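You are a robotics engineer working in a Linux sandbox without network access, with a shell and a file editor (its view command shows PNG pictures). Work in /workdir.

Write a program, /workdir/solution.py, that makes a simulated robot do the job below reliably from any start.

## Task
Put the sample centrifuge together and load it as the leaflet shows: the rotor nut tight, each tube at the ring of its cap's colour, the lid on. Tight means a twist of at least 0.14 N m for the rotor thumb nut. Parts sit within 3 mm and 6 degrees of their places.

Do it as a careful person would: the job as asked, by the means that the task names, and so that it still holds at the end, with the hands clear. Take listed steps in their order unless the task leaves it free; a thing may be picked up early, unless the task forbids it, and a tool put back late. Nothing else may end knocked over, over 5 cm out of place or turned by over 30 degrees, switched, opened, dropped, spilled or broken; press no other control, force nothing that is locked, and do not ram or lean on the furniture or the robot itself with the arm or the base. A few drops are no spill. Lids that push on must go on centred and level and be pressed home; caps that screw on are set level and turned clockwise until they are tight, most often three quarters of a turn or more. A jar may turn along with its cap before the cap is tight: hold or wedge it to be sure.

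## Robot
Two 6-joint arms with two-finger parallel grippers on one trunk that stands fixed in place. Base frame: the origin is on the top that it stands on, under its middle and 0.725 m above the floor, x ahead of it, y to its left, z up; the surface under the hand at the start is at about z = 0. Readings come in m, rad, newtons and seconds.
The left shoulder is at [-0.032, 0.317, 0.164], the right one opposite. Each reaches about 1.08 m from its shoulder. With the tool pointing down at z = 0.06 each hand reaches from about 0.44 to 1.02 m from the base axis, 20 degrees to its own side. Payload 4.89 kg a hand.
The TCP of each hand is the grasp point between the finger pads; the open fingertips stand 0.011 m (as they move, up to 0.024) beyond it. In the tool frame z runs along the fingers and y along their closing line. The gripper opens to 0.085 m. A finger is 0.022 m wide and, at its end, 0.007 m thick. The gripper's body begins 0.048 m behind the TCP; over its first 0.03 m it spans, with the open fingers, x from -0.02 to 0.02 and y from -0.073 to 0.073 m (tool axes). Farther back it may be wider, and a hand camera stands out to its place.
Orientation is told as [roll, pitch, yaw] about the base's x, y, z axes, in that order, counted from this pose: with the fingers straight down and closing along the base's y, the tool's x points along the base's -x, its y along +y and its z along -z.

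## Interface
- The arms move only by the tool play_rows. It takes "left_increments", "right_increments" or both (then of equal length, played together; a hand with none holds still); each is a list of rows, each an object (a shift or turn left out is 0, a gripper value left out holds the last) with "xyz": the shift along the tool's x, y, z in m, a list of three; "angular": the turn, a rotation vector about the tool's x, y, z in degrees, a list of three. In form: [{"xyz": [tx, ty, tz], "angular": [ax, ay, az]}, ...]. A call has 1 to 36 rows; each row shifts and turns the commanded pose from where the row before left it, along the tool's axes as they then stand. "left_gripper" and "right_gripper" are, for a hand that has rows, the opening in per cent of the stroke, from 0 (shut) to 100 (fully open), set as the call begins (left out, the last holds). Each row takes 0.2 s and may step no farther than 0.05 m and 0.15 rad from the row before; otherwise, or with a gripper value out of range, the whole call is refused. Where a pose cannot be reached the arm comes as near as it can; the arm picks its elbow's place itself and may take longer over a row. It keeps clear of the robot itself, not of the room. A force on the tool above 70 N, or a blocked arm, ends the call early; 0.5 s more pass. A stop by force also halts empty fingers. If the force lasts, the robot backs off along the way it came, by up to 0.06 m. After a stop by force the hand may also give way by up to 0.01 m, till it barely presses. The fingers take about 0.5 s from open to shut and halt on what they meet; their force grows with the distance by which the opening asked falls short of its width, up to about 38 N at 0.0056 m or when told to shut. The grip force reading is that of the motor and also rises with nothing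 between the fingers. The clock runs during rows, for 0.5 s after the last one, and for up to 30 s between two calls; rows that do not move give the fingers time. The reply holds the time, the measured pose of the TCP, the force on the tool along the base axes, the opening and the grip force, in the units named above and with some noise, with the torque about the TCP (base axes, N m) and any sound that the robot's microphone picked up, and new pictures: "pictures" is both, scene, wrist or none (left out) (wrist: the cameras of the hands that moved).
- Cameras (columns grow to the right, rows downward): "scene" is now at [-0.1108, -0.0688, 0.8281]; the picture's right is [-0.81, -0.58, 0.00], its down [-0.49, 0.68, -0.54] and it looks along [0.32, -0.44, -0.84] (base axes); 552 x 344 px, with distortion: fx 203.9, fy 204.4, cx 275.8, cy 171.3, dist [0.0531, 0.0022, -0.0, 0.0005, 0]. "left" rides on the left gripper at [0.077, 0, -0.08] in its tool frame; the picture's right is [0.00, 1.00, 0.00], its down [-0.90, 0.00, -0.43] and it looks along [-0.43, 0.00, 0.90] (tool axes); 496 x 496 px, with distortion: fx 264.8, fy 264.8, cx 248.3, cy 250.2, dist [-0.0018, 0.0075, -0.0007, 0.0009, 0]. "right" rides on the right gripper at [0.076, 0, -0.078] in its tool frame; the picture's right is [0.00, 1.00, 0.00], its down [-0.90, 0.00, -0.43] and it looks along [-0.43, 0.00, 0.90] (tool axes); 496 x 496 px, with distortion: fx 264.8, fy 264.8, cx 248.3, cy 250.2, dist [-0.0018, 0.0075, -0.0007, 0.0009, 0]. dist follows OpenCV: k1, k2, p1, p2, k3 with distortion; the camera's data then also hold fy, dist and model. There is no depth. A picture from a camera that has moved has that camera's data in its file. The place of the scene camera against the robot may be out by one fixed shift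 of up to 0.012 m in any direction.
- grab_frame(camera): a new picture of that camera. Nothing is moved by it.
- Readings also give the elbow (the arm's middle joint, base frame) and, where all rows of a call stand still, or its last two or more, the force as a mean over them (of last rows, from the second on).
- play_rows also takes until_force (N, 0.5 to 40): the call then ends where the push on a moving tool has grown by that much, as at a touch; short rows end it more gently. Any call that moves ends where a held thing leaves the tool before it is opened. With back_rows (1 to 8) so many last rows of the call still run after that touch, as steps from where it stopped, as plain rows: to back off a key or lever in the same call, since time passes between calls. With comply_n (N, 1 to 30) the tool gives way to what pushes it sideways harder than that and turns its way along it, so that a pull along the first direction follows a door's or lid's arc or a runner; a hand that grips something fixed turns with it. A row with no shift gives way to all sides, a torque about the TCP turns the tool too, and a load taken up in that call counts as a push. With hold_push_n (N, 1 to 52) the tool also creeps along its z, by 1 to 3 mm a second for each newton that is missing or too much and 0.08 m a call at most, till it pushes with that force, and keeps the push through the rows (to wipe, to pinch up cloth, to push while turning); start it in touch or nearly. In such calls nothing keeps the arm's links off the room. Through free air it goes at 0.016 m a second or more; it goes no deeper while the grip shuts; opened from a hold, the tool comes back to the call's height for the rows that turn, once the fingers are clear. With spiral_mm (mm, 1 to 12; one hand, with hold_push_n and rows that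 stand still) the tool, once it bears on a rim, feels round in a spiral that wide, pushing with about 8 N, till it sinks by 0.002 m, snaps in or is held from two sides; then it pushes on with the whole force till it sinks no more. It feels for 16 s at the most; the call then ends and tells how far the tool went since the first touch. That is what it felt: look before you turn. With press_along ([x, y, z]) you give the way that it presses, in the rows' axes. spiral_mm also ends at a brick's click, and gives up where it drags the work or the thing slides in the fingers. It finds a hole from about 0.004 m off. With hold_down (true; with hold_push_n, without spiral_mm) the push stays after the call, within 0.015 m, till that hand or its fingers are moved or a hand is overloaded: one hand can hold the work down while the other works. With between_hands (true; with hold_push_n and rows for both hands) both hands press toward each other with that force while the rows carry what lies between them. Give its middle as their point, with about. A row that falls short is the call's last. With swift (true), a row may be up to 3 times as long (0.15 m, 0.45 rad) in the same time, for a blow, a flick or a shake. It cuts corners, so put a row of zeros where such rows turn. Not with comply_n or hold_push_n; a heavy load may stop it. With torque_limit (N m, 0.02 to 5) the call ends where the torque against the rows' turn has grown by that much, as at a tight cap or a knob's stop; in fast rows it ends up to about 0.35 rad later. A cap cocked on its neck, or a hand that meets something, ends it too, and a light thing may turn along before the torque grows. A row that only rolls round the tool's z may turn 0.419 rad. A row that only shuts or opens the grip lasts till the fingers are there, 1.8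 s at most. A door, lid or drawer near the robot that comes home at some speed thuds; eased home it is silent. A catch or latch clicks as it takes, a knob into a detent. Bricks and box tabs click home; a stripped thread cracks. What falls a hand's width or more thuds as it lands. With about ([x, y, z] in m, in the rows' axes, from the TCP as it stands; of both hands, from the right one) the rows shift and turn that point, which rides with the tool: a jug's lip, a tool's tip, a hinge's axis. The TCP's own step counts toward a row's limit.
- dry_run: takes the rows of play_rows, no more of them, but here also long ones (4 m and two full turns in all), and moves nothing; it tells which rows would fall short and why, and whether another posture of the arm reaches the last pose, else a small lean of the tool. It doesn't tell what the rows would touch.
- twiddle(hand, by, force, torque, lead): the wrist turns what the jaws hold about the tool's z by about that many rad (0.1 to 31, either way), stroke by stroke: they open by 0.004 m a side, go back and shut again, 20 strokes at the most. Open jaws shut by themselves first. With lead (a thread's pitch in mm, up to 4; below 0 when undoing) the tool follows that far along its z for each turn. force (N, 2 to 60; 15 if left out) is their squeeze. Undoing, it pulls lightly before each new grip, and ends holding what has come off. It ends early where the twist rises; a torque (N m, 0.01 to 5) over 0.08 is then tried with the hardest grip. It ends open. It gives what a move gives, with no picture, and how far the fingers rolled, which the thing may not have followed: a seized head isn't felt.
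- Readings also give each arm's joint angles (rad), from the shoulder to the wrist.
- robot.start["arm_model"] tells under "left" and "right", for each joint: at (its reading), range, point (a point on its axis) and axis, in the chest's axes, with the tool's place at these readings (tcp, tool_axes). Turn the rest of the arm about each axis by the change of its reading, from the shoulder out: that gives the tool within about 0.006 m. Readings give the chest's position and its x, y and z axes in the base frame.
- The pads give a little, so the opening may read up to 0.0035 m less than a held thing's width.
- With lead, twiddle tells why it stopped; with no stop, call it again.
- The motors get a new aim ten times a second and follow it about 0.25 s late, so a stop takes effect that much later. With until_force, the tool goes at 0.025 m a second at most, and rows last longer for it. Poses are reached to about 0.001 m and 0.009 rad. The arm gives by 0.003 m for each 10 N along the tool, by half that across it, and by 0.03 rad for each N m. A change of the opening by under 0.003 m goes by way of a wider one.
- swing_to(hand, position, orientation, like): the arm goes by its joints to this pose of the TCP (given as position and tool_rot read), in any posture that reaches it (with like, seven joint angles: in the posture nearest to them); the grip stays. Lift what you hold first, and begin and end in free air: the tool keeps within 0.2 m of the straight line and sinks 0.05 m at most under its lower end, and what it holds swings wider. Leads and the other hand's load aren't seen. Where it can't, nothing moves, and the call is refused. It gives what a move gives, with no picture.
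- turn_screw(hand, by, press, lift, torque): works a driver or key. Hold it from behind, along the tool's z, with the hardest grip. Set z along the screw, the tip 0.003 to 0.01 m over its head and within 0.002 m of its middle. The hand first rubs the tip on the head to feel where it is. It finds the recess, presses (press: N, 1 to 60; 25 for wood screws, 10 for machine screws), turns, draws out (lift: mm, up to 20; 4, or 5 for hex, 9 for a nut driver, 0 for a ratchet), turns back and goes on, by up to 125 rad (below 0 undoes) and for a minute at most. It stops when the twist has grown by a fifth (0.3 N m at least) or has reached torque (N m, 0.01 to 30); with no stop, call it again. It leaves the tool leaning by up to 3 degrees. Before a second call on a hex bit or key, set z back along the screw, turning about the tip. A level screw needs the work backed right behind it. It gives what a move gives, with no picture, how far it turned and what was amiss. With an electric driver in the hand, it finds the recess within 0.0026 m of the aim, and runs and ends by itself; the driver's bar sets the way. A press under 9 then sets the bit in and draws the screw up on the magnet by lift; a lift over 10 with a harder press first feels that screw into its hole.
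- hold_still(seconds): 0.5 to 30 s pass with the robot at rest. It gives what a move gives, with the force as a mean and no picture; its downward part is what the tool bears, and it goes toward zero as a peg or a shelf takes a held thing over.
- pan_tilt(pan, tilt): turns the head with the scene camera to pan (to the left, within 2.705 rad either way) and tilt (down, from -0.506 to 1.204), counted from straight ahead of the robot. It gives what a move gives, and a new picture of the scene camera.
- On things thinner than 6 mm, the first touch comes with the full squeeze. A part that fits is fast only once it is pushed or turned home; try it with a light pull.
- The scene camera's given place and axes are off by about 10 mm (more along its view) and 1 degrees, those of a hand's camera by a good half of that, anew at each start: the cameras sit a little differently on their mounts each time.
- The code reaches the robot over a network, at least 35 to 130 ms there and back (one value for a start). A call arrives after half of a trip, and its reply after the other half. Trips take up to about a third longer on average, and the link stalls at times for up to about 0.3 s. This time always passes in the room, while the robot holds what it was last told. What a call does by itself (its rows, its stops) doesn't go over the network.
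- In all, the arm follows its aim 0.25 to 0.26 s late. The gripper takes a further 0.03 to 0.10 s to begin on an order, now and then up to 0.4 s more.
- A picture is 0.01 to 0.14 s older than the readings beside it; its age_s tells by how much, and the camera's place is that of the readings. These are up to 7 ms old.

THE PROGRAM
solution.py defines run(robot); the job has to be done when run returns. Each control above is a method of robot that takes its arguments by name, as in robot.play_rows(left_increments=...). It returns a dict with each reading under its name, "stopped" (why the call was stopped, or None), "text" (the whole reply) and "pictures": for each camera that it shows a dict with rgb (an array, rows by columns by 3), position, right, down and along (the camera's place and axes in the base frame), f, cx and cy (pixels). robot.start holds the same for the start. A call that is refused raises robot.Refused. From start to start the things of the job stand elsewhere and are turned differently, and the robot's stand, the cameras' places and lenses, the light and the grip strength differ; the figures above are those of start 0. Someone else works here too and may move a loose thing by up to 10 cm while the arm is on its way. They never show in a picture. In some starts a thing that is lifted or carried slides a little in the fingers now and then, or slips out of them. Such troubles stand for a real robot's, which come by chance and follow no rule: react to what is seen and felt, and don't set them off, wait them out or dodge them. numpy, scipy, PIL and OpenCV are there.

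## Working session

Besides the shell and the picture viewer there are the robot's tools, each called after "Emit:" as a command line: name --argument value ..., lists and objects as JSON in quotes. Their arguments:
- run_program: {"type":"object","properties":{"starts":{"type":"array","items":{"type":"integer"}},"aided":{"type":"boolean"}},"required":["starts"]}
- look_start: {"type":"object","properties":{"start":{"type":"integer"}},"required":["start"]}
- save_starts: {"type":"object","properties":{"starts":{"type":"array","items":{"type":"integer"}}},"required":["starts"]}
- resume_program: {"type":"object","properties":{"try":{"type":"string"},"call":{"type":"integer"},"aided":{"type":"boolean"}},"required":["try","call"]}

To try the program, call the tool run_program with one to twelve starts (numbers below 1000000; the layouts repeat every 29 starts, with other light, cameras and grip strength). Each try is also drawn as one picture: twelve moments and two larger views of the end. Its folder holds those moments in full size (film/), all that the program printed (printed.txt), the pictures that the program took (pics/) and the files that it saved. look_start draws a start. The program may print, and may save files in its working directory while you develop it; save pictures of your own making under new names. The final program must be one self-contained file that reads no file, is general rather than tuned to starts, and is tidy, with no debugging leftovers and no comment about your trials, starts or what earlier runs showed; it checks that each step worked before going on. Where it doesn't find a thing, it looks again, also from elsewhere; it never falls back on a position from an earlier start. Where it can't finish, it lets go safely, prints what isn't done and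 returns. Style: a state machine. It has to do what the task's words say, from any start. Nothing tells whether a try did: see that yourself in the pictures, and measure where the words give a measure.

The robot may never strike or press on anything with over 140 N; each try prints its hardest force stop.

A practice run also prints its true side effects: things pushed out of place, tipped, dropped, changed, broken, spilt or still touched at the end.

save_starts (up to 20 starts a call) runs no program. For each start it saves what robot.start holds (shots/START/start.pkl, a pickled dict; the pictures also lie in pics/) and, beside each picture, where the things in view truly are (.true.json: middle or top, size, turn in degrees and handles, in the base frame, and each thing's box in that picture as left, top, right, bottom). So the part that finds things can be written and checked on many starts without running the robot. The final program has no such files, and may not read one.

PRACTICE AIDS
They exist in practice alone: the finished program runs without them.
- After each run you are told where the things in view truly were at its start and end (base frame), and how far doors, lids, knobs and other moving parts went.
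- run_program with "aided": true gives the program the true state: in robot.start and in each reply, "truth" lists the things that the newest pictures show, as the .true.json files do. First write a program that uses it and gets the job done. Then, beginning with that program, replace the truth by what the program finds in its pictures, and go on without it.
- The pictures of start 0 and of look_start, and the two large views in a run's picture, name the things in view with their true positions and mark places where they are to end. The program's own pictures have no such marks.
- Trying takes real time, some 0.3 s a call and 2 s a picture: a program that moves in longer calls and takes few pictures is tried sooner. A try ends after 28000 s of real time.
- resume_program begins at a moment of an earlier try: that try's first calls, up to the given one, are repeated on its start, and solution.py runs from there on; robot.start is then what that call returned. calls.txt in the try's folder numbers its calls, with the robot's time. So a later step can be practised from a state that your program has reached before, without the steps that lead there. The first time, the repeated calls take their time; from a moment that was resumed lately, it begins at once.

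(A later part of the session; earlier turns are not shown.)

```bash
cd /workdir; cat src/a_head.py src/g_plan.py src/f_scout.py
```

```text
"""Assemble and load the sample centrifuge with two arms.

The leaflet's order is rotor, clamp washer, thumb nut, six buckets, six tubes, lid.
A state machine (class Job) takes each part through find, grip, carry, fit and check.
All places come from the hand cameras, whose mounts are calibrated on the rotor first.
Lengths are in metres, angles in radians.
"""
import functools
import heapq
import itertools
import math
from collections import Counter
from dataclasses import dataclass
from enum import Enum, auto
from typing import NamedTuple

import cv2
import numpy as np
from scipy.ndimage import distance_transform_edt, label, maximum_filter
from scipy.optimize import least_squares, linear_sum_assignment
from scipy.spatial.transform import Rotation

HANDS = ("left", "right")
UP = np.array([0.0, 0.0, 1.0])
NO_BALLS = np.empty((0, 4))



# ---------------------------------------------------------------- planning grips

YAWS = np.radians(np.arange(-180, 180, 15))
SLACK = 0.02            # how much wider than the part the fingers open
CARRY_Z = 0.19          # z of a carried part's underside over the centrifuge
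STEEP = 1.22            # the largest pitch at which a hand can stand a part down


class Plan(NamedTuple):
    """How to take a part. One that is not direct has to be set down and taken anew."""
    cost: float
    hand: str
    thing: Thing
    pose: Pose
    direct: bool


def girth(thing, yaw):
    """A part's width between the fingers; a lying one can also be taken by its two ends."""
    endwise = thing.lying and abs(heading(yaw) @ thing.place.axes[:, 2]) < 0.5
    return thing.kind.height if endwise else thing.kind.width


def opening_for(thing, yaw):
    return girth(thing, yaw) + (SLACK / 2 if thing.lying else SLACK)


def grip_pose(thing, yaw, pitch):
    """The tool pose with the pads round the part's grip and their corners clear of what is under it.

    A lying part that the hand could not stand up is taken by its middle.
    """
    kind = thing.kind
    across, _, along = Pose(UP, yaw, pitch).axes.T
    hold = kind.hold if -along @ thing.place.axes[:, 2] > math.cos(STEEP) else kind.height / 2
    tip = thing.place.at(hold * UP) + kind.bite * along
    lean = abs(across[2])
    too_low = max(0.0, max(thing.place.origin[2] + kind.floor, 0.0) + 0.002 - (tip[2] - PAD * lean))
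    aside = min(0.007, too_low / lean) if lean > 0.1 else 0.0
    tip += math.copysign(aside, pitch) * across + (too_low - aside * lean) / along[2] * along
    return Pose(tip - TIP * along, yaw, pitch)


def fingertip_z(pose):
    """Height of the lowest corner of the fingers."""
    return pose.p[2] - TIP * math.cos(pose.pitch) - PAD * abs(math.sin(pose.pitch))


def backed_off(pose, by=0.07):
    """The pose from which the hand looks at a part before it goes in: straight down, or if steep along its fingers."""
    return pose.shifted(by * (UP if abs(pose.pitch) < 0.55 else -pose.axes[:, 2]))


def lifted(pose, thing):
    return pose.shifted(0.115 * UP) if thing.kind is TUBE and not thing.lying else backed_off(pose)


def held_as(thing, pose):
    """The part's place in the frame of a tool that has shut on it."""
    place = thing.place
    if thing.kind is not ROTOR and not thing.lying:
        place = Place.upright(thing.xy, place.origin[2], pose.yaw)
    held = place.within(pose.frame)
    return held._replace(origin=held.origin - (0, held.at(thing.kind.height / 2 * UP)[1], 0))


def upright_pitch(held):
    """The tool's pitch at which the held part is upright."""
    x, y, z = held.axes[:, 2]
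    return math.atan2(x, -z) if abs(y) < 0.5 else math.pi / 2


def steepest(kind):
    """The largest pitch at which a hand can fit a part."""
    return STEEP if kind.lies else 0.5


def put_pose(held, origin, yaw, lean=0.0):
    """The tool pose that has the held part at this point, upright or leaning."""
    pitch = upright_pitch(held)
    pose = Pose(origin, yaw, pitch - math.copysign(lean, pitch))
    return pose.shifted(-pose.axes @ held.origin)


def resting(kind, held):
    """How a held part can be set down: the z of its origin, and its lean."""
    low, high = (-0.5, 0.5) if kind is TUBE else (-0.85, STEEP)
    return kind.lies if kind.lies and not low < upright_pitch(held) < high else (kind.stands, 0.0)


def seat_yaws(kind, held, seat):
    """Tool yaws for a seat, the best first: the slot on the tang, or the fingers along the circle of rings."""
    if kind is ROTOR:
        return seat.yaw - bearing(put_pose(held, UP, 0.0).axes @ held.axes[:, 0]) + np.array([0, math.pi])
    if kind in (BUCKET, TUBE):
        return seat.yaw + np.add.outer((0, math.pi), (0, -0.35, 0.35)).ravel()
    return YAWS


class Planner:
    """Chooses the hand and the poses for taking a part and for putting it down."""
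    PITCHES = ((0.0,), (0.17, -0.17, 0.35, -0.35), (0.09, 0.26, -0.26, 0.44, -0.44, 0.52, -0.52),
               (0.6, -0.6, 0.68, -0.68, 0.76, -0.76, 0.85, 0.95))

    def __init__(self, scout):
        self.scout, self.rig, self.room = scout, scout.rig, scout.room
        self.failures = []          # the grips (hand, pose) that did not work

    def strain(self, hand, pose, gap):
        """The cost of a pose that leaves this gap."""
        arm = self.rig.arms[hand]
        body = arm.body(pose)
        low = body.hand[body.hand[:, 2] - body.hand[:, 3] < 0.052]
        over_clutter = ramp(self.scout.clearance(low[:, :2]).min(initial=1.0), 0.025, 0.0)
        return (2 * ramp(gap, 0.03, 0.0) + 15 * ramp(gap, Rig.SAFE, 0.0) + 0.1 * abs(body.roll) + 4 * over_clutter
                + (5 if pose.pitch > 0 else 7) * abs(pose.pitch) + ramp(arm.azimuth(pose)[1], 0.65, 0.9))

    def doubt(self, hand, pose):
        """The cost of a grip for being like those that failed."""
        unlike = [math.hypot(wrap(pose.yaw - failed.yaw), 2 * (pose.pitch - failed.pitch))
                  for side, failed in self.failures if side == hand and apart(pose.p, failed.p) < 0.04]
        return sum(1 + 5 * ramp(each, 0.6, 0.0) + 15 * (each < 0.1) for each in unlike)

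    def grips(self, hand, thing, pitches):
        """Feasible grip poses, each with its cost."""
        kind = thing.kind
        yaws = wrap(bearing(thing.place.axes[:, 2]) + YAWS[::6]) if thing.lying else YAWS
        for pitch, yaw in itertools.product(pitches, yaws):
            pose, opening = grip_pose(thing, yaw, pitch), opening_for(thing, yaw)
            gap = self.rig.gap(hand, pose, opening, NO_BALLS, [thing], low=True) if opening < STROKE else -1.0
            if gap > 0:
                load = balls_of(kind, held_as(thing, pose))
                gap = min(gap, self.rig.gap(hand, lifted(pose, thing), opening, load, [thing], low=True),
                          self.rig.gap(hand, backed_off(pose, 0.03), opening, NO_BALLS, [thing], low=True))
            if gap > 0 and self.rig.can_make_way(hand, [pose, lifted(pose, thing)], opening):
                cramped = self.rig.gap(hand, pose.shifted(CARRY_Z * UP), kind.width, NO_BALLS) < Rig.SAFE
                pads = pose.p + TIP * pose.axes[:, 2] + np.outer((1, -1), (opening / 2 + 0.004) * pose.axes[:, 1])
                cluttered = ramp(self.scout.clearance(pads).min(), 0.012, 0.0) if pads[0, 2] < 0.03 else 0.0
                yield (self.strain(hand, pose, gap) + (2 + 8 * thing.lying) * cluttered + 1.5 * cramped
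                       + self.doubt(hand, pose)), pose

    def puts(self, hand, kind, held, origin, yaws, height, lean=0.0):
        """Feasible poses that put a held part at a point, coming down from this height, each with its cost."""
        load = balls_of(kind, held)
        for yaw in yaws:
            pose = put_pose(held, origin, yaw, lean)
            seated = [self.room.base] if origin[2] > 0.03 else []
            gap = self.rig.gap(hand, pose, kind.width + SLACK, load, seated, low=True)
            if gap > 0:
                over = pose.shifted((height - origin[2]) * UP)
                gap = min(gap, self.rig.gap(hand, over, kind.width + SLACK, load, seated, low=True))
            if gap > 0:
                yield self.strain(hand, pose, gap), pose

    def fits(self, hand, kind, held, seat):
        """Feasible poses that put a held part on its seat, each with its cost."""
        if abs(upright_pitch(held)) < steepest(kind):
            for cost, pose in self.puts(hand, kind, held, seat.origin, seat_yaws(kind, held, seat), CARRY_Z):
                yield cost + (kind in (BUCKET, TUBE)) * 0.4 * abs(wrap(pose.yaw - seat.yaw)), pose

    def plans(self, thing, seat, pitches):
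        """For each hand its cheapest grip that also serves at the seat, and its cheapest one with set-downs."""
        kind = thing.kind
        for hand in self.scout.hands:
            grips = sorted(self.grips(hand, thing, pitches), key=lambda grip: grip[0])
            hopeless = set()
            for cost, pose in grips:
                held = held_as(thing, pose)
                pitch = round(upright_pitch(held), 2)
                if abs(pitch) < steepest(kind) - 0.1 and pitch not in hopeless:
                    fits = [each for each, _ in self.fits(hand, kind, held, seat)]
                    if fits:
                        yield Plan(cost + min(fits), hand, thing, pose, True)
                        break
                    if kind is not ROTOR:
                        hopeless.add(pitch)
            if grips and (thing.lying or kind is not TUBE):
                yield min((Plan(cost + (16 if resting(kind, held_as(thing, pose))[1] else 7), hand, thing, pose, False)
                           for cost, pose in grips), key=lambda plan: plan.cost)

    def best(self, things, seat):
        """The cheapest plan for one of these things, or None; the hand leans only as far as it has to."""
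        plans = []
        for pitches, enough in zip(self.PITCHES, (4, 7, 10, 0)):
            plans += [plan for thing in things for plan in self.plans(thing, seat, pitches)]
            if any(plan.cost < enough for plan in plans):
                break
        return min(plans, key=lambda plan: plan.cost, default=None)

    def bare_spots(self, near, seat, size):
        """Points of bare bench with this much room, the roomy ones on the way to the seat first."""
        spots = self.scout.cells * (1, 1, 0)
        spare = self.scout.clearance(spots) - size
        costs = (np.linalg.norm(spots - near, axis=1) + np.linalg.norm(spots - seat.origin, axis=1)
                 - 10 * np.minimum(spare, 0.04))
        chosen = []
        for index in np.argsort(costs):
            if spare[index] > 0.012 and all(apart(spots[index], other) > 0.03 for other in chosen):
                chosen.append(spots[index])
        return chosen

    def set_downs(self, hand, kind, held, seat):
        """Poses that put a held part where it can be taken better: on bare bench, an upright tube in the rack."""
        room, (z, lean) = self.room, resting(kind, held)
        racked = kind is TUBE and not lean
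        spots = (list(filter(room.vacant, room.holes[::-1])) if racked
                 else self.bare_spots(self.rig.pose(hand).p, seat, kind.radius))
        for spot in spots:
            puts = sorted(self.puts(hand, kind, held, point(spot, z), YAWS[::2], 0.08, lean), key=lambda put: put[0])
            for cost, pose in puts[:None if lean else 1]:
                thing = Thing(kind, held.carried_by(pose.frame), 1.0)
                balls = balls_of(kind, thing.place)
                if racked or (cost < 5 + 7 * abs(pose.pitch) and room.thing_gap(balls) > 0.02
                              and (self.scout.clearance(balls) - balls[:, 3]).min() > 0.008
                              and any(plan.cost < (14 if lean else 4)
                                      for plan in self.plans(thing, seat, (-0.44, 0.85) if lean else (0.0,)))):
                    yield pose


# ---------------------------------------------------------------- searching the bench

LENS_AXIS = np.array([-0.43, 0.0, 0.9026])
LENS_DOWN = np.array([-0.9026, 0.0, -0.43])


def aimed_at(target, distance, yaw, pitch, aside=0.0):
    """The tool pose whose camera has the target in the middle of its picture, or aside of it and a little higher."""
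    pose = Pose(np.asarray(target, float), yaw, pitch)
    ray = LENS_AXIS + (0, aside, 0) - 0.6 * abs(aside) * LENS_DOWN
    return pose.shifted(-pose.axes @ (LENS + distance * ray / np.linalg.norm(ray)))


def eye_of(pose):
    return pose.p + pose.axes @ LENS


class Scout:
    """Looks for parts, each time from the camera pose that shows most of what is still unknown."""
    XS, YS = np.arange(-0.06, 0.66, 0.003), np.arange(-1.2, 0.75, 0.003)

    def __init__(self, rig):
        self.rig, self.room = rig, rig.room
        self.hands = list(HANDS)        # those whose cameras can be trusted
        self.views = []
        self.bare = np.zeros((len(self.XS), len(self.YS)), np.float32)
        self.unnoted = []
        self.cells = grid(np.arange(0.0, 0.61, 0.02), np.arange(-1.2, 0.73, 0.02), 0.02).reshape(-1, 3)
        self.posts = []
        for hand, x, y, yaw in itertools.product(HANDS, (0.12, 0.22, 0.32, 0.42), np.arange(-1.0, 0.65, 0.1),
                                                 np.radians(np.arange(-180, 180, 45))):
            pose = Pose(np.array([x, y, 0.29]), yaw, 0.25)
            if rig.arms[hand].body(pose):
                self.posts.append((hand, pose, self.sight(pose, self.cells)))

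    @staticmethod
    def sight(pose, points):
        """How well each point shows from this pose, from 0 to 1, if nothing is in between."""
        local = (points - pose.p) @ pose.axes - LENS
        depth = np.maximum(local @ LENS_AXIS, 1e-3)
        across, down = np.abs(local[:, 1]) / depth, local @ LENS_DOWN / depth
        framed = (across < 0.82) & (down > -0.82) & ((down < 0.08) | (down < 0.5) & (across < 0.24))
        return (framed * np.clip((0.58 - np.linalg.norm(local, axis=1)) / 0.2, 0, 0.8)).astype(np.float32)

    def interest(self, xy, radius):
        """Weights of the bench's cells: 1 round this point, and less farther off."""
        distance = np.linalg.norm(self.cells[:, :2] - xy, axis=1)
        return np.where(distance < radius, 1.0, 0.2 * (radius / np.maximum(distance, radius)) ** 2)

    def next_view(self, unseen, doubts, views):
        """Take the most telling picture and lower the weights in unseen by what it showed.

        A doubtful thing counts where the pose shows it from another side than the views did.
        """
        rig, room = self.rig, self.room
        unseen[self.cells[:, 1] < room.wall + 0.02] = 0
        tops = np.array([thing.place.at(thing.kind.height * UP) for thing in doubts]).reshape(-1, 3)
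        eyes = [np.array([view.eye for view in views if view.shows(top[None])]).reshape(-1, 3) for top in tops]
        tall = [(*thing.xy, 0.05, 0.09) for thing in (room.base, *room.things) if thing and thing.kind.radius > 0.08]

        def gain(pose, sight, screens=NO_BALLS):
            eye = eye_of(pose)
            fresh = [not (np.linalg.norm(earlier - eye, axis=1) < 0.13).any() for earlier in eyes]
            return float(sight @ unseen + 40 * (self.sight(pose, tops) * ~hidden(eye, tops, screens)) @ fresh)

        choices = []
        for hand, pose, sight in sorted(self.posts, key=lambda post: -gain(*post[1:])):
            if len(choices) < 40 and hand in self.hands and rig.gap(hand, pose) > 0.025:
                screens = rig.screens(hand, pose)
                sight = sight * ~hidden(eye_of(pose), self.cells, np.vstack([screens, *tall]))
                choices.append((gain(pose, sight, screens), hand, pose, sight))
        for _, hand, pose, sight in sorted(choices, key=lambda choice: -choice[0])[:8]:
            try:
                view = rig.look_from(hand, pose, STROKE)
            except NoWay:
                continue
            unseen *= 1 - sight
            return self.note(view)
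        raise Trouble("no viewpoint can be reached")

    def search(self, wanted, unseen, limit, views=(), accept=lambda thing: True, finders=(find,)):
        """Take up to limit pictures, till the wanted number of each kind is sure. Returns the best finds."""
        def sighting(view, kind):
            return view, [thing for finder in finders for thing in finder(view, kind)]

        views = [view for view in views if view.hand in self.hands]
        sightings = {kind: [sighting(view, kind) for view in views] for kind in wanted}
        for taken in itertools.count():
            found = [thing for kind, count in wanted.items()
                     for thing in list(filter(accept, fuse(sightings[kind], kind)))[:count]]
            doubts = [thing for thing in found if not thing.sure]
            if taken == limit or len(found) - len(doubts) == sum(wanted.values()):
                return found
            views.append(self.next_view(unseen, doubts, views))
            for kind in wanted:
                sightings[kind].append(sighting(views[-1], kind))

    def poses_round(self, hand, target, framings, pitches):
        """For each framing (least distance, aside) a pose that shows the target, from sides as unlike as may be."""
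        rig, arm, chosen = self.rig, self.rig.arms[hand], []
        rim = target + circle(0.07, 0.0, 6)
        posts = np.vstack([Room.POLE, *(each.column for each in rig.arms.values())])

        def novelty(yaw, pitch):
            return min((math.hypot(wrap(yaw - other.yaw), 2 * (pitch - other.pitch)) for other in chosen), default=1)

        for least, aside in framings:
            choices = []
            for yaw, pitch in itertools.product(np.radians(np.arange(-180, 180, 20)), pitches):
                for farther in (0.0, 0.03, 0.06, 0.1, 0.14):
                    pose = aimed_at(target, least + farther, yaw, pitch, aside)
                    if rig.gap(hand, pose) > 0.022 and not hidden(
                            eye_of(pose), rim, np.vstack([arm.body(pose).shoulder, posts])).any():
                        choices.append((novelty(yaw, pitch) * (1 - 4 * farther), pose))
                        break
            chosen += [max(choices, key=lambda choice: choice[0])[1]] if choices else []
        return sorted(chosen, key=lambda pose: arm.body(pose).roll)

    def views_round(self, hand, target, framings, pitches):
        views = []
        for pose in self.poses_round(hand, target, framings, pitches):
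            try:
                views.append(self.note(self.rig.look_from(hand, pose, STROKE)))
            except NoWay:
                continue
        return views

    def calibrate(self, hand, rotor):
        """Find how the hand's camera sits on its mount, from pictures of the rotor. Returns whether it worked."""
        framings = ((0.2, 0.0), (0.2, 0.0), (0.24, 0.45), (0.24, -0.45), (0.4, 0.4), (0.4, -0.4))
        views = self.views_round(hand, rotor.at(0.008 * UP), framings, (0.55, 0.2, -0.2))
        mount = mount_from(views, rotor)
        if mount is None:
            return False
        self.rig.mounts[hand] = mount
        for view in self.views:
            if view.hand == hand:
                view.remount(mount)
        return True

    def views_over(self, hand, target, afresh):
        """Pictures of something on the centrifuge: from where the hand is, or afresh from other sides."""
        views = self.views_round(hand, target, [(0.17, 0.0)] * 2, (0.3, 0.0)) if afresh else []
        return views or [self.rig.look(hand, STROKE)]

    def close_views(self, target, distance, pitches):
        """Pictures of a point from two sides, by the hand that is best placed for it."""
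        for hand in sorted(self.hands, key=lambda hand: abs(apart(self.rig.arms[hand].foot, target) - 0.55)):
            views = self.views_round(hand, target, [(distance, 0.0)] * 2, pitches)
            if views:
                return views
        raise NoWay("no viewpoint can be reached")

    def spindle(self):
        """The centrifuge's place, its x along the tang, from pictures taken straight over it."""
        guess = self.room.base.place
        views = self.close_views(guess.at(0.11 * UP), 0.19, (0.445,))
        middle = fit(views, BASE, guess, (0.003, 0.003, 0.001, 0, 0, 0), reaches=(7, 4, 2.5)).place.origin
        fits = [fit(views, BASE, Place.upright(middle, middle[2], yaw), (0.001, 0.001, 0.001, 0, 0, 0.1))
                for yaw in np.radians(np.arange(0, 180, 6))]
        best = max(fits, key=lambda each: each.match)
        if best.match < 0.5:
            raise Trouble("the spindle is not where it seemed to be")
        return best.place

    def confirm(self, thing):
        """The place of a doubtful thing, if close pictures from two sides agree on it."""
        views = self.close_views(thing.place.at(thing.kind.hold * UP), 0.18, (0.445, 0.2, 0.0))
        fits = sorted((remeasured(view, thing) for view in views), key=lambda each: -each.match)
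        agreed = apart(fits[0].place.origin, fits[-1].place.origin) < 0.003
        return fits[0].place if agreed and fits[0].match > 0.55 and fits[-1].match > 0.42 else None

    def spot(self, view, thing):
        """Where a close picture shows this thing: at its mapped place, or else at one near it that is not mapped."""
        finds = [each for each in (find_lying if thing.lying else find)(view, thing.kind, thing.xy, 0.13)
                 if each.colour == thing.colour and self.room.vacant(each.xy, thing)]
        near = [each for each in finds if apart(each.xy, thing.xy) < 0.012]
        seen = max((remeasured(view, each) for each in (thing, *near[:1])), key=lambda each: each.match)
        if seen.match > (0.42 if near else 0.5):
            return seen.place
        moved = (remeasured(view, each) for each in finds if each.score > 0.45)
        return next((seen.place for seen in moved if seen.match > 0.55), None)

    def note(self, view):
        self.views.append(view)
        self.unnoted.append(view)
        return view

    def clearance(self, points):
        """How far round each point the bench is bare, in the picture that shows most of it so.

        The bench is what is plain and grey, and all of a piece over a wide area.
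        """
        while self.unnoted:
            view, cells = self.unnoted.pop(), grid(self.XS, self.YS, 0.0)
            if view.hand in self.hands:
                rgb, seen = view.colours(cells)
                plain = seen & (view.roughness(cells) < 0.09) & (chroma(rgb)[1] < 0.3) & (rgb.mean(-1) > 0.25)
                plain &= np.linalg.norm(cells - view.eye, axis=2) < 0.6
                free = 0.003 * distance_transform_edt(np.pad(plain, 1))[1:-1, 1:-1]
                pieces, _ = label(free > 0.005)
                bench = (np.bincount(pieces.ravel()) > 0.012 / 0.003 ** 2)[pieces] & (pieces > 0)
                self.bare = np.maximum(self.bare, free * maximum_filter(bench, 3))
        rows, columns = (np.searchsorted(axis[:-1], points[..., i]) for i, axis in enumerate((self.XS, self.YS)))
        return self.bare[rows, columns]
```

```bash
cd /workdir; cat src/d_room.py
```

```text
# ---------------------------------------------------------------- the room and the moves through it

class Trouble(Exception):
    """A step did not work out."""


class NoWay(Trouble):
    """A move was not begun, as no safe way was found for it."""


class Room:
    """What the arms must keep clear of."""
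    POLE = np.vstack([chain((0, 0, 0), (0, 0, 0.18), 0.05, 5), chain((0, 0, 0.2), (-0.05, 0, 0.9), 0.035, 14)])

    def __init__(self):
        self.wall = -0.5            # y of the wall at the bench's right end
        self.back = 0.62            # x of the wall behind the bench; leaflets lean on it
        self.clutter = 0.16         # what is not mapped stays below this
        self.base = None
        self.things = []
        self.nooks = []             # points known to lie in front of the leaflets
        self.holes = []             # the rack's holes that tubes were taken from

    def add(self, thing):
        self.things.append(thing)
        if thing.sure:
            self.nooks.append(thing.xy + (thing.kind.radius + 0.015, 0))

    def vacant(self, xy, but=None):
        """Whether no mapped thing is at this point."""
        return all(apart(xy, thing.xy) > 0.8 * thing.kind.radius for thing in self.things if thing is not but)

    def remove(self, thing):
        if thing in self.things:
            self.things.remove(thing)

    def wall_gap(self, balls):
        x, y, z, radius = balls.T
        foot = np.full(len(balls), self.back - 0.235)
        for nook in self.nooks:
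            if nook[0] > self.back - 0.235:
                foot = np.where(np.abs(y - nook[1]) < 0.11, np.maximum(foot, nook[0]), foot)
        leaflets = np.maximum((foot - x) * 0.81 + z * 0.59, z - 0.27)
        return float((np.minimum(np.minimum(y - self.wall, self.back + 0.02 - x), leaflets) - radius).min())

    def thing_gap(self, balls, skip=()):
        things = [thing for thing in (self.base, *self.things) if thing and thing not in skip]
        if not things or not len(balls):
            return 1.0
        x, y, radius, top = np.array([row for thing in things for row in thing.cylinders()]).T
        side = np.hypot(balls[:, :1] - x, balls[:, 1:2] - y) - radius
        above = balls[:, 2:3] - top
        gaps = np.where((side > 0) & (above > 0), np.hypot(side, above), np.maximum(side, above))
        return float((gaps - balls[:, 3:]).min())


def shortest_path(start, goal, stations, leg):
    """A* search from start to goal by way of the stations; leg gives the poses between two, or None."""
    def distance(a, b):
        return np.linalg.norm(a.p - b.p) + 0.03 * abs(wrap(a.yaw - b.yaw)) + 0.03

    nodes, paths, queue = [start, goal, *stations], {}, [(0.0, 0.0, 0, 0)]
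    for _ in range(600):
        while queue and queue[0][2] in paths:
            heapq.heappop(queue)
        if not queue:
            break
        _, cost, index, parent = heapq.heappop(queue)
        poses = leg(nodes[parent], nodes[index]) if index else []
        if poses is None:
            continue
        paths[index] = paths.get(parent, []) + poses
        if index == 1:
            return paths[index]
        for other, node in enumerate(nodes):
            if other not in paths:
                total = cost + distance(nodes[index], node)
                heapq.heappush(queue, (total + 1.5 * distance(node, goal), total, other, index))
    return None


class Rig:
    """The robot with its newest readings, its commanded poses and safe moves."""
    SAFE = 0.008        # the least gap that a planned pose may leave

    def __init__(self, robot, room):
        self.robot, self.room = robot, room
        self.readings = dict(robot.start)
        self.arms = {hand: Arm(hand, robot.start["arm_model"][hand]) for hand in HANDS}
        self.aim = {hand: self.frame(hand) for hand in HANDS}
        self.lenses = {hand: camera_of(robot.start["pictures"][hand]).within(self.frame(hand)) for hand in HANDS}
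        self.mounts = {hand: np.zeros(6) for hand in HANDS}
        self.loads = {hand: NO_BALLS for hand in HANDS}
        self.rests = {hand: self.rest_poses(self.arms[hand]) for hand in HANDS}
        self.stops = {hand: min(0.24, self.housing_angle(hand) - 0.02) for hand in HANDS}

    @staticmethod
    def other(hand):
        return HANDS[hand == "left"]

    @staticmethod
    def rest_poses(arm):
        """Poses high over the bench, to wait in or to pass through, each with its balls."""
        rests = []
        for angle, radius, z in itertools.product(np.radians(np.arange(-150, 151, 15)),
                                                  (0.3, 0.42, 0.55), (0.36, 0.5, 0.62)):
            pose = Pose(point(arm.foot + radius * heading(angle), z), angle)
            body = arm.body(pose)
            if body and pose.p[0] > (-0.2 if abs(pose.p[1]) > 0.25 else 0.0):
                rests.append((pose, body.balls))
        return rests

    # readings

    def frame(self, hand):
        turn = Rotation.from_euler("xyz", self.readings[f"{hand}_tool_rot"]).as_matrix()
        return Place(np.array(self.readings[f"{hand}_position"], float), turn @ Pose(UP).axes)

    def pose(self, hand):
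        _, pitch, yaw = self.readings[f"{hand}_tool_rot"]
        return Pose(np.array(self.readings[f"{hand}_position"], float), yaw, pitch)

    def width(self, hand):
        return self.readings[f"{hand}_width"]

    def force(self, hand):
        return np.array(self.readings[f"{hand}_force"], float)

    def housing_angle(self, hand):
        """How far the shoulder housing points from straight ahead toward the other arm."""
        return math.pi / 2 + self.arms[hand].side * self.readings[f"{hand}_joint angles"][0]

    def balls(self, hand):
        """The balls of an arm as it stands, with its load."""
        arm, pose = self.arms[hand], self.pose(hand)
        body = arm.body(pose, self.width(hand))
        return np.vstack([arm.column, body.balls if body else placed(arm.HAND, pose),
                          placed(self.loads[hand], pose)])

    def view_of(self, hand, reply):
        """A hand's picture. Its camera's place is reckoned from the tool's, which reads more exactly."""
        tool = self.frame(hand)
        return View(reply["pictures"][hand], self.lenses[hand].carried_by(tool), self.mounts[hand], tool,
                    self.width(hand), hand, self.screens(hand, self.pose(hand)))

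    def screens(self, hand, pose):
        """Balls for those parts of the robot that may hide the bench from a hand in this pose."""
        arm = self.arms[hand]
        body = arm.body(pose)
        return np.vstack([arm.column, self.balls(self.other(hand)), Room.POLE, *([body.shoulder] if body else [])])

    # plain moves

    def call(self, control, hand, /, **arguments):
        """Run a control; after a stop the commanded pose is the measured one."""
        reply = getattr(self.robot, control)(**arguments)
        self.readings.update(reply)
        if "out of reach" in reply["text"]:
            reply["stopped"] = reply["stopped"] or "out of reach"
        if reply["stopped"] or control != "play_rows" or {"hold_push_n", "comply_n"} & set(arguments):
            self.aim[hand] = self.frame(hand)
        return reply

    def rows(self, hand, poses):
        """A row for the step to each pose, each with the place that it leads to."""
        places = [self.aim[hand], *(pose.frame for pose in poses)]
        steps = [place.within(before) for before, place in zip(places, places[1:])]
        return [({"xyz": step.origin.tolist(), "angular": Rotation.from_matrix(step.axes).as_rotvec(True).tolist()}, place)
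                for step, place in zip(steps, places[1:])]

    def reaches(self, hand, poses):
        """Whether the controller finds all of these poses within reach, and clear of the robot itself."""
        rows = [row for row, _ in self.rows(hand, poses[::-math.ceil(len(poses) / 36)][::-1])]
        try:
            return "would fall short" not in self.robot.dry_run(**{f"{hand}_increments": rows})["text"]
        except self.robot.Refused:
            return True

    def play(self, hand, poses, opening=None, rest=0, **options):
        """Play one row to each pose, then rest for some rows. Returns the last reply."""
        steps = self.rows(hand, poses)
        steps += [({}, steps[-1][1] if steps else self.aim[hand])] * rest
        if opening is not None:
            options[f"{hand}_gripper"] = float(np.clip(100 * opening / STROKE, 0, 100))
        pictures = options.pop("pictures", "none")
        while True:
            batch, steps = steps[:36], steps[36:]
            self.aim[hand] = batch[-1][1]
            options[f"{hand}_increments"] = [row for row, _ in batch]
            reply = self.call("play_rows", hand, pictures="none" if steps else pictures, **options)
            if reply["stopped"] or not steps:
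                return reply

    def line(self, hand, goal, step=0.03):
        """Poses along the straight line from the commanded pose to the goal."""
        position, axes = self.aim[hand]
        yaw = math.atan2(-axes[0, 1], axes[1, 1])
        start = np.array([*position, yaw, math.atan2(axes[2, 0], -axes[2, 2])])
        end = np.array([*goal.p, yaw + wrap(goal.yaw - yaw), goal.pitch])
        count = math.ceil(max(np.linalg.norm(goal.p - position) / step, np.linalg.norm((end - start)[3:]) / 0.1, 1))
        return [Pose(row[:3], *row[3:]) for row in np.linspace(start, end, count + 1)[1:]]

    def slide(self, hand, goal, step=0.03, **options):
        return self.play(hand, self.line(hand, goal, step), **options)

    def settle(self, hand, goal, spot=(0, 0, 0)):
        """Come down to the goal in stages, each making up for what a spot of the tool frame missed sideways.

        Returns how far the aim has to be shifted for that.
        """
        offset = np.zeros(3)
        for height in (0.012, 0.008, 0.004, 0.0):
            reply = self.slide(hand, goal.shifted(offset + height * UP), 0.005, until_force=6, rest=1)
            miss = (goal.p + goal.axes @ spot - self.frame(hand).at(spot)) * (1, 1, 0)
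            if reply["stopped"] or np.linalg.norm(miss) < 0.0004:
                break
            offset += np.clip(0.8 * miss, -0.003, 0.003)
        return offset

    def look(self, hand, opening=None):
        """A picture of the hand's camera, with the arm at rest."""
        return self.view_of(hand, self.play(hand, [], opening, rest=2, pictures="wrist"))

    # planned moves

    def housing_gap(self, hand, body):
        """How far the shoulder housing, which hangs as low as the bowl's lip, stays short of the centrifuge.

        The arm is stiff so near its foot: a millimetre there counts as ten at the hand.
        """
        arm = self.arms[hand]
        if self.stops:
            return wrap(arm.side * bearing(body.aside) - math.pi / 2) + math.pi / 2 - self.stops[hand]
        offset = self.room.base.place.origin - arm.foot
        along, across = offset @ body.aside, arm.side * np.cross(offset, body.aside)[2]
        if along < 0 or np.linalg.norm(offset) > 0.279:
            return 1.0
        return 10 * (math.hypot(max(along - 0.194, 0), max(across - 0.018, 0)) - 0.0838) if across > 0 else -1.0

    def gap(self, hand, pose, opening=STROKE, load=None, skip=(), low=False, others=None):
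        """The smallest gap that this pose leaves.

        The fingers and the load may touch the things in skip; with low, they may near the bench.
        """
        arm, room = self.arms[hand], self.room
        body = arm.body(pose, opening)
        if body is None:
            return -1.0
        load = placed(self.loads[hand] if load is None else load, pose)
        ends, middle = np.vstack([body.fingers, load]), np.vstack([body.links, body.hand])
        balls = np.vstack([body.shoulder, middle, ends])
        high = middle if low else np.vstack([middle, ends])
        if others is None:
            others = self.arms[self.other(hand)].column
        return min(room.wall_gap(balls[:len(balls) - low * len(load)]), room.thing_gap(middle),
                   room.thing_gap(body.shoulder, [room.base]), room.thing_gap(ends, skip) + 0.008 * low,
                   float((high[:, 2] - high[:, 3]).min()) - room.clutter + 0.015, self.housing_gap(hand, body),
                   arm.self_gap(body, load) - 0.008, ball_gap(balls, np.vstack([others, Room.POLE])) - 0.008)

    def route(self, hand, goal, opening, others):
        """Poses to the goal that leave a safe gap, or near a tight end a gap that grows from there on."""
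        arm, start = self.arms[hand], self.pose(hand)
        ends = [(end, self.gap(hand, end, opening, others=others)) for end in (start, goal)]

        def clear(pose, least):
            near = [gap - 0.003 + 0.15 * np.linalg.norm(pose.p - end.p) for end, gap in ends]
            return self.gap(hand, pose, opening, others=others) >= max(min(least, *near), -0.9)

        def leg(first, last, least):
            poses = arm.sweep(first, last, 0.04 if least > self.SAFE else 0.02)
            return poses if all(clear(pose, least) for pose in poses) else None

        if min(gap for _, gap in ends) < -0.9:
            return None
        tops = [[end.at_height(max(end.p[2], z)) for end in (start, goal)] for z in (0.2, 0.25, 0.3, 0.36, 0.44)]
        for least in (0.03, 0.02, self.SAFE):
            for stops in [[], *tops]:
                legs = [leg(*pair, least) for pair in zip([start, *stops], [*stops, goal])]
                if all(legs):
                    return sum(legs, [])
            if least < 0.03:
                chance = np.random.default_rng(0)
                stations = [Pose(end.p + chance.normal(0.07 * UP, 0.07), end.yaw + chance.normal(0, 0.6),
                                 end.pitch * chance.random()) for end in (start, goal) for _ in range(40)]
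                stations += [*sum(tops, []), *(pose for pose, _ in self.rests[hand])]
                path = shortest_path(start, goal, [pose for pose in stations if clear(pose, least)],
                                     functools.partial(leg, least=least))
                if path:
                    return path
        return None

    def rests_clear_of(self, hand, balls):
        """Rest poses of a hand that are clear of the room and of these balls: the roomy and near ones first."""
        here = self.pose(hand).p
        rests = [(max(0.045 - ball_gap(own, balls), 0), np.linalg.norm(pose.p - here), pose)
                 for pose, own in self.rests[hand] if self.room.wall_gap(own) > 0.02]
        for lacking, _, pose in sorted(rests, key=lambda rest: rest[:2]):
            if lacking < 0.03 and self.gap(hand, pose) > 0.02:
                yield pose

    def can_make_way(self, hand, poses, opening):
        """Whether the other arm has a rest pose that leaves room for these poses."""
        other = self.other(hand)
        return (apart(poses[0].p, self.arms[other].foot) > 0.36
                or next(self.rests_clear_of(other, self.swept(hand, poses, opening)), None) is not None)

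    def swept(self, hand, poses, opening=STROKE):
        bodies = [self.arms[hand].body(pose, opening) for pose in poses]
        return np.vstack([self.arms[hand].column] + [body.balls for body in bodies if body]
                         + [placed(self.loads[hand], pose) for pose in poses])

    def make_way(self, hand, poses, opening=STROKE):
        """Move the other arm, if it is in the way of these poses. Returns whether they are free."""
        other, needed = self.other(hand), self.swept(hand, poses, opening)
        if ball_gap(self.balls(other)[len(self.arms[other].column):], needed) > 0.035:
            return True
        return self.retire(other, self.rests_clear_of(other, np.vstack([needed, self.balls(hand)])))

    def retire(self, hand, rests):
        """Go to the first of these poses that can be reached as the other arm stands. Returns whether one could."""
        for pose in itertools.islice(rests, 8):
            path = self.route(hand, pose, self.width(hand), self.balls(self.other(hand)))
            if path and self.reaches(hand, path):
                self.follow(hand, path)
                return True
        return False

    def follow(self, hand, path, opening=None, **options):
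        reply = self.play(hand, self.line(hand, path[0], 0.045) + path[1:], opening, **options)
        miss = np.linalg.norm(self.pose(hand).p - path[-1].p)
        if miss > 0.006:
            self.aim[hand] = self.frame(hand)
        if reply["stopped"] or miss > 0.012:
            raise Trouble(f"the {hand} arm did not arrive: {reply['stopped'] or 'it fell short'}")
        return reply

    def travel(self, hand, goal, opening=None, then=(), **options):
        """Go to a pose through free air; the other arm first makes way, also for the poses that follow."""
        other = self.other(hand)
        width = self.width(hand) if opening is None else max(opening, self.width(hand))
        path = self.route(hand, goal, width, self.arms[other].column)
        if path is None:
            raise NoWay(f"no way for the {hand} arm")
        if not self.make_way(hand, [*path[::2], goal, *then], width):
            self.step_aside(hand, [goal, *then], width)
            path = self.route(hand, goal, width, self.balls(other))
            if path is None:
                raise NoWay(f"the {other} arm is in the way")
        if not self.reaches(hand, [*path, *then]):
            raise NoWay(f"the {hand} arm would fall short")
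        return self.follow(hand, path, opening, **options)

    def step_aside(self, hand, poses, opening):
        """Draw this arm back so that the other one can get out of the way of these poses."""
        if self.make_way(hand, poses, opening):
            return
        homes = [pose for pose in self.rests_clear_of(hand, self.balls(self.other(hand))) if pose.p[0] > 0.25]
        self.retire(hand, sorted(homes, key=lambda pose: self.arms[hand].side * pose.p[1]))
        if not self.make_way(hand, poses, opening):
            raise NoWay(f"the {self.other(hand)} arm cannot make way")

    def look_from(self, hand, pose, opening=None, then=()):
        reply = self.travel(hand, pose, opening, then, rest=2, pictures="wrist")
        return self.view_of(hand, reply)
```

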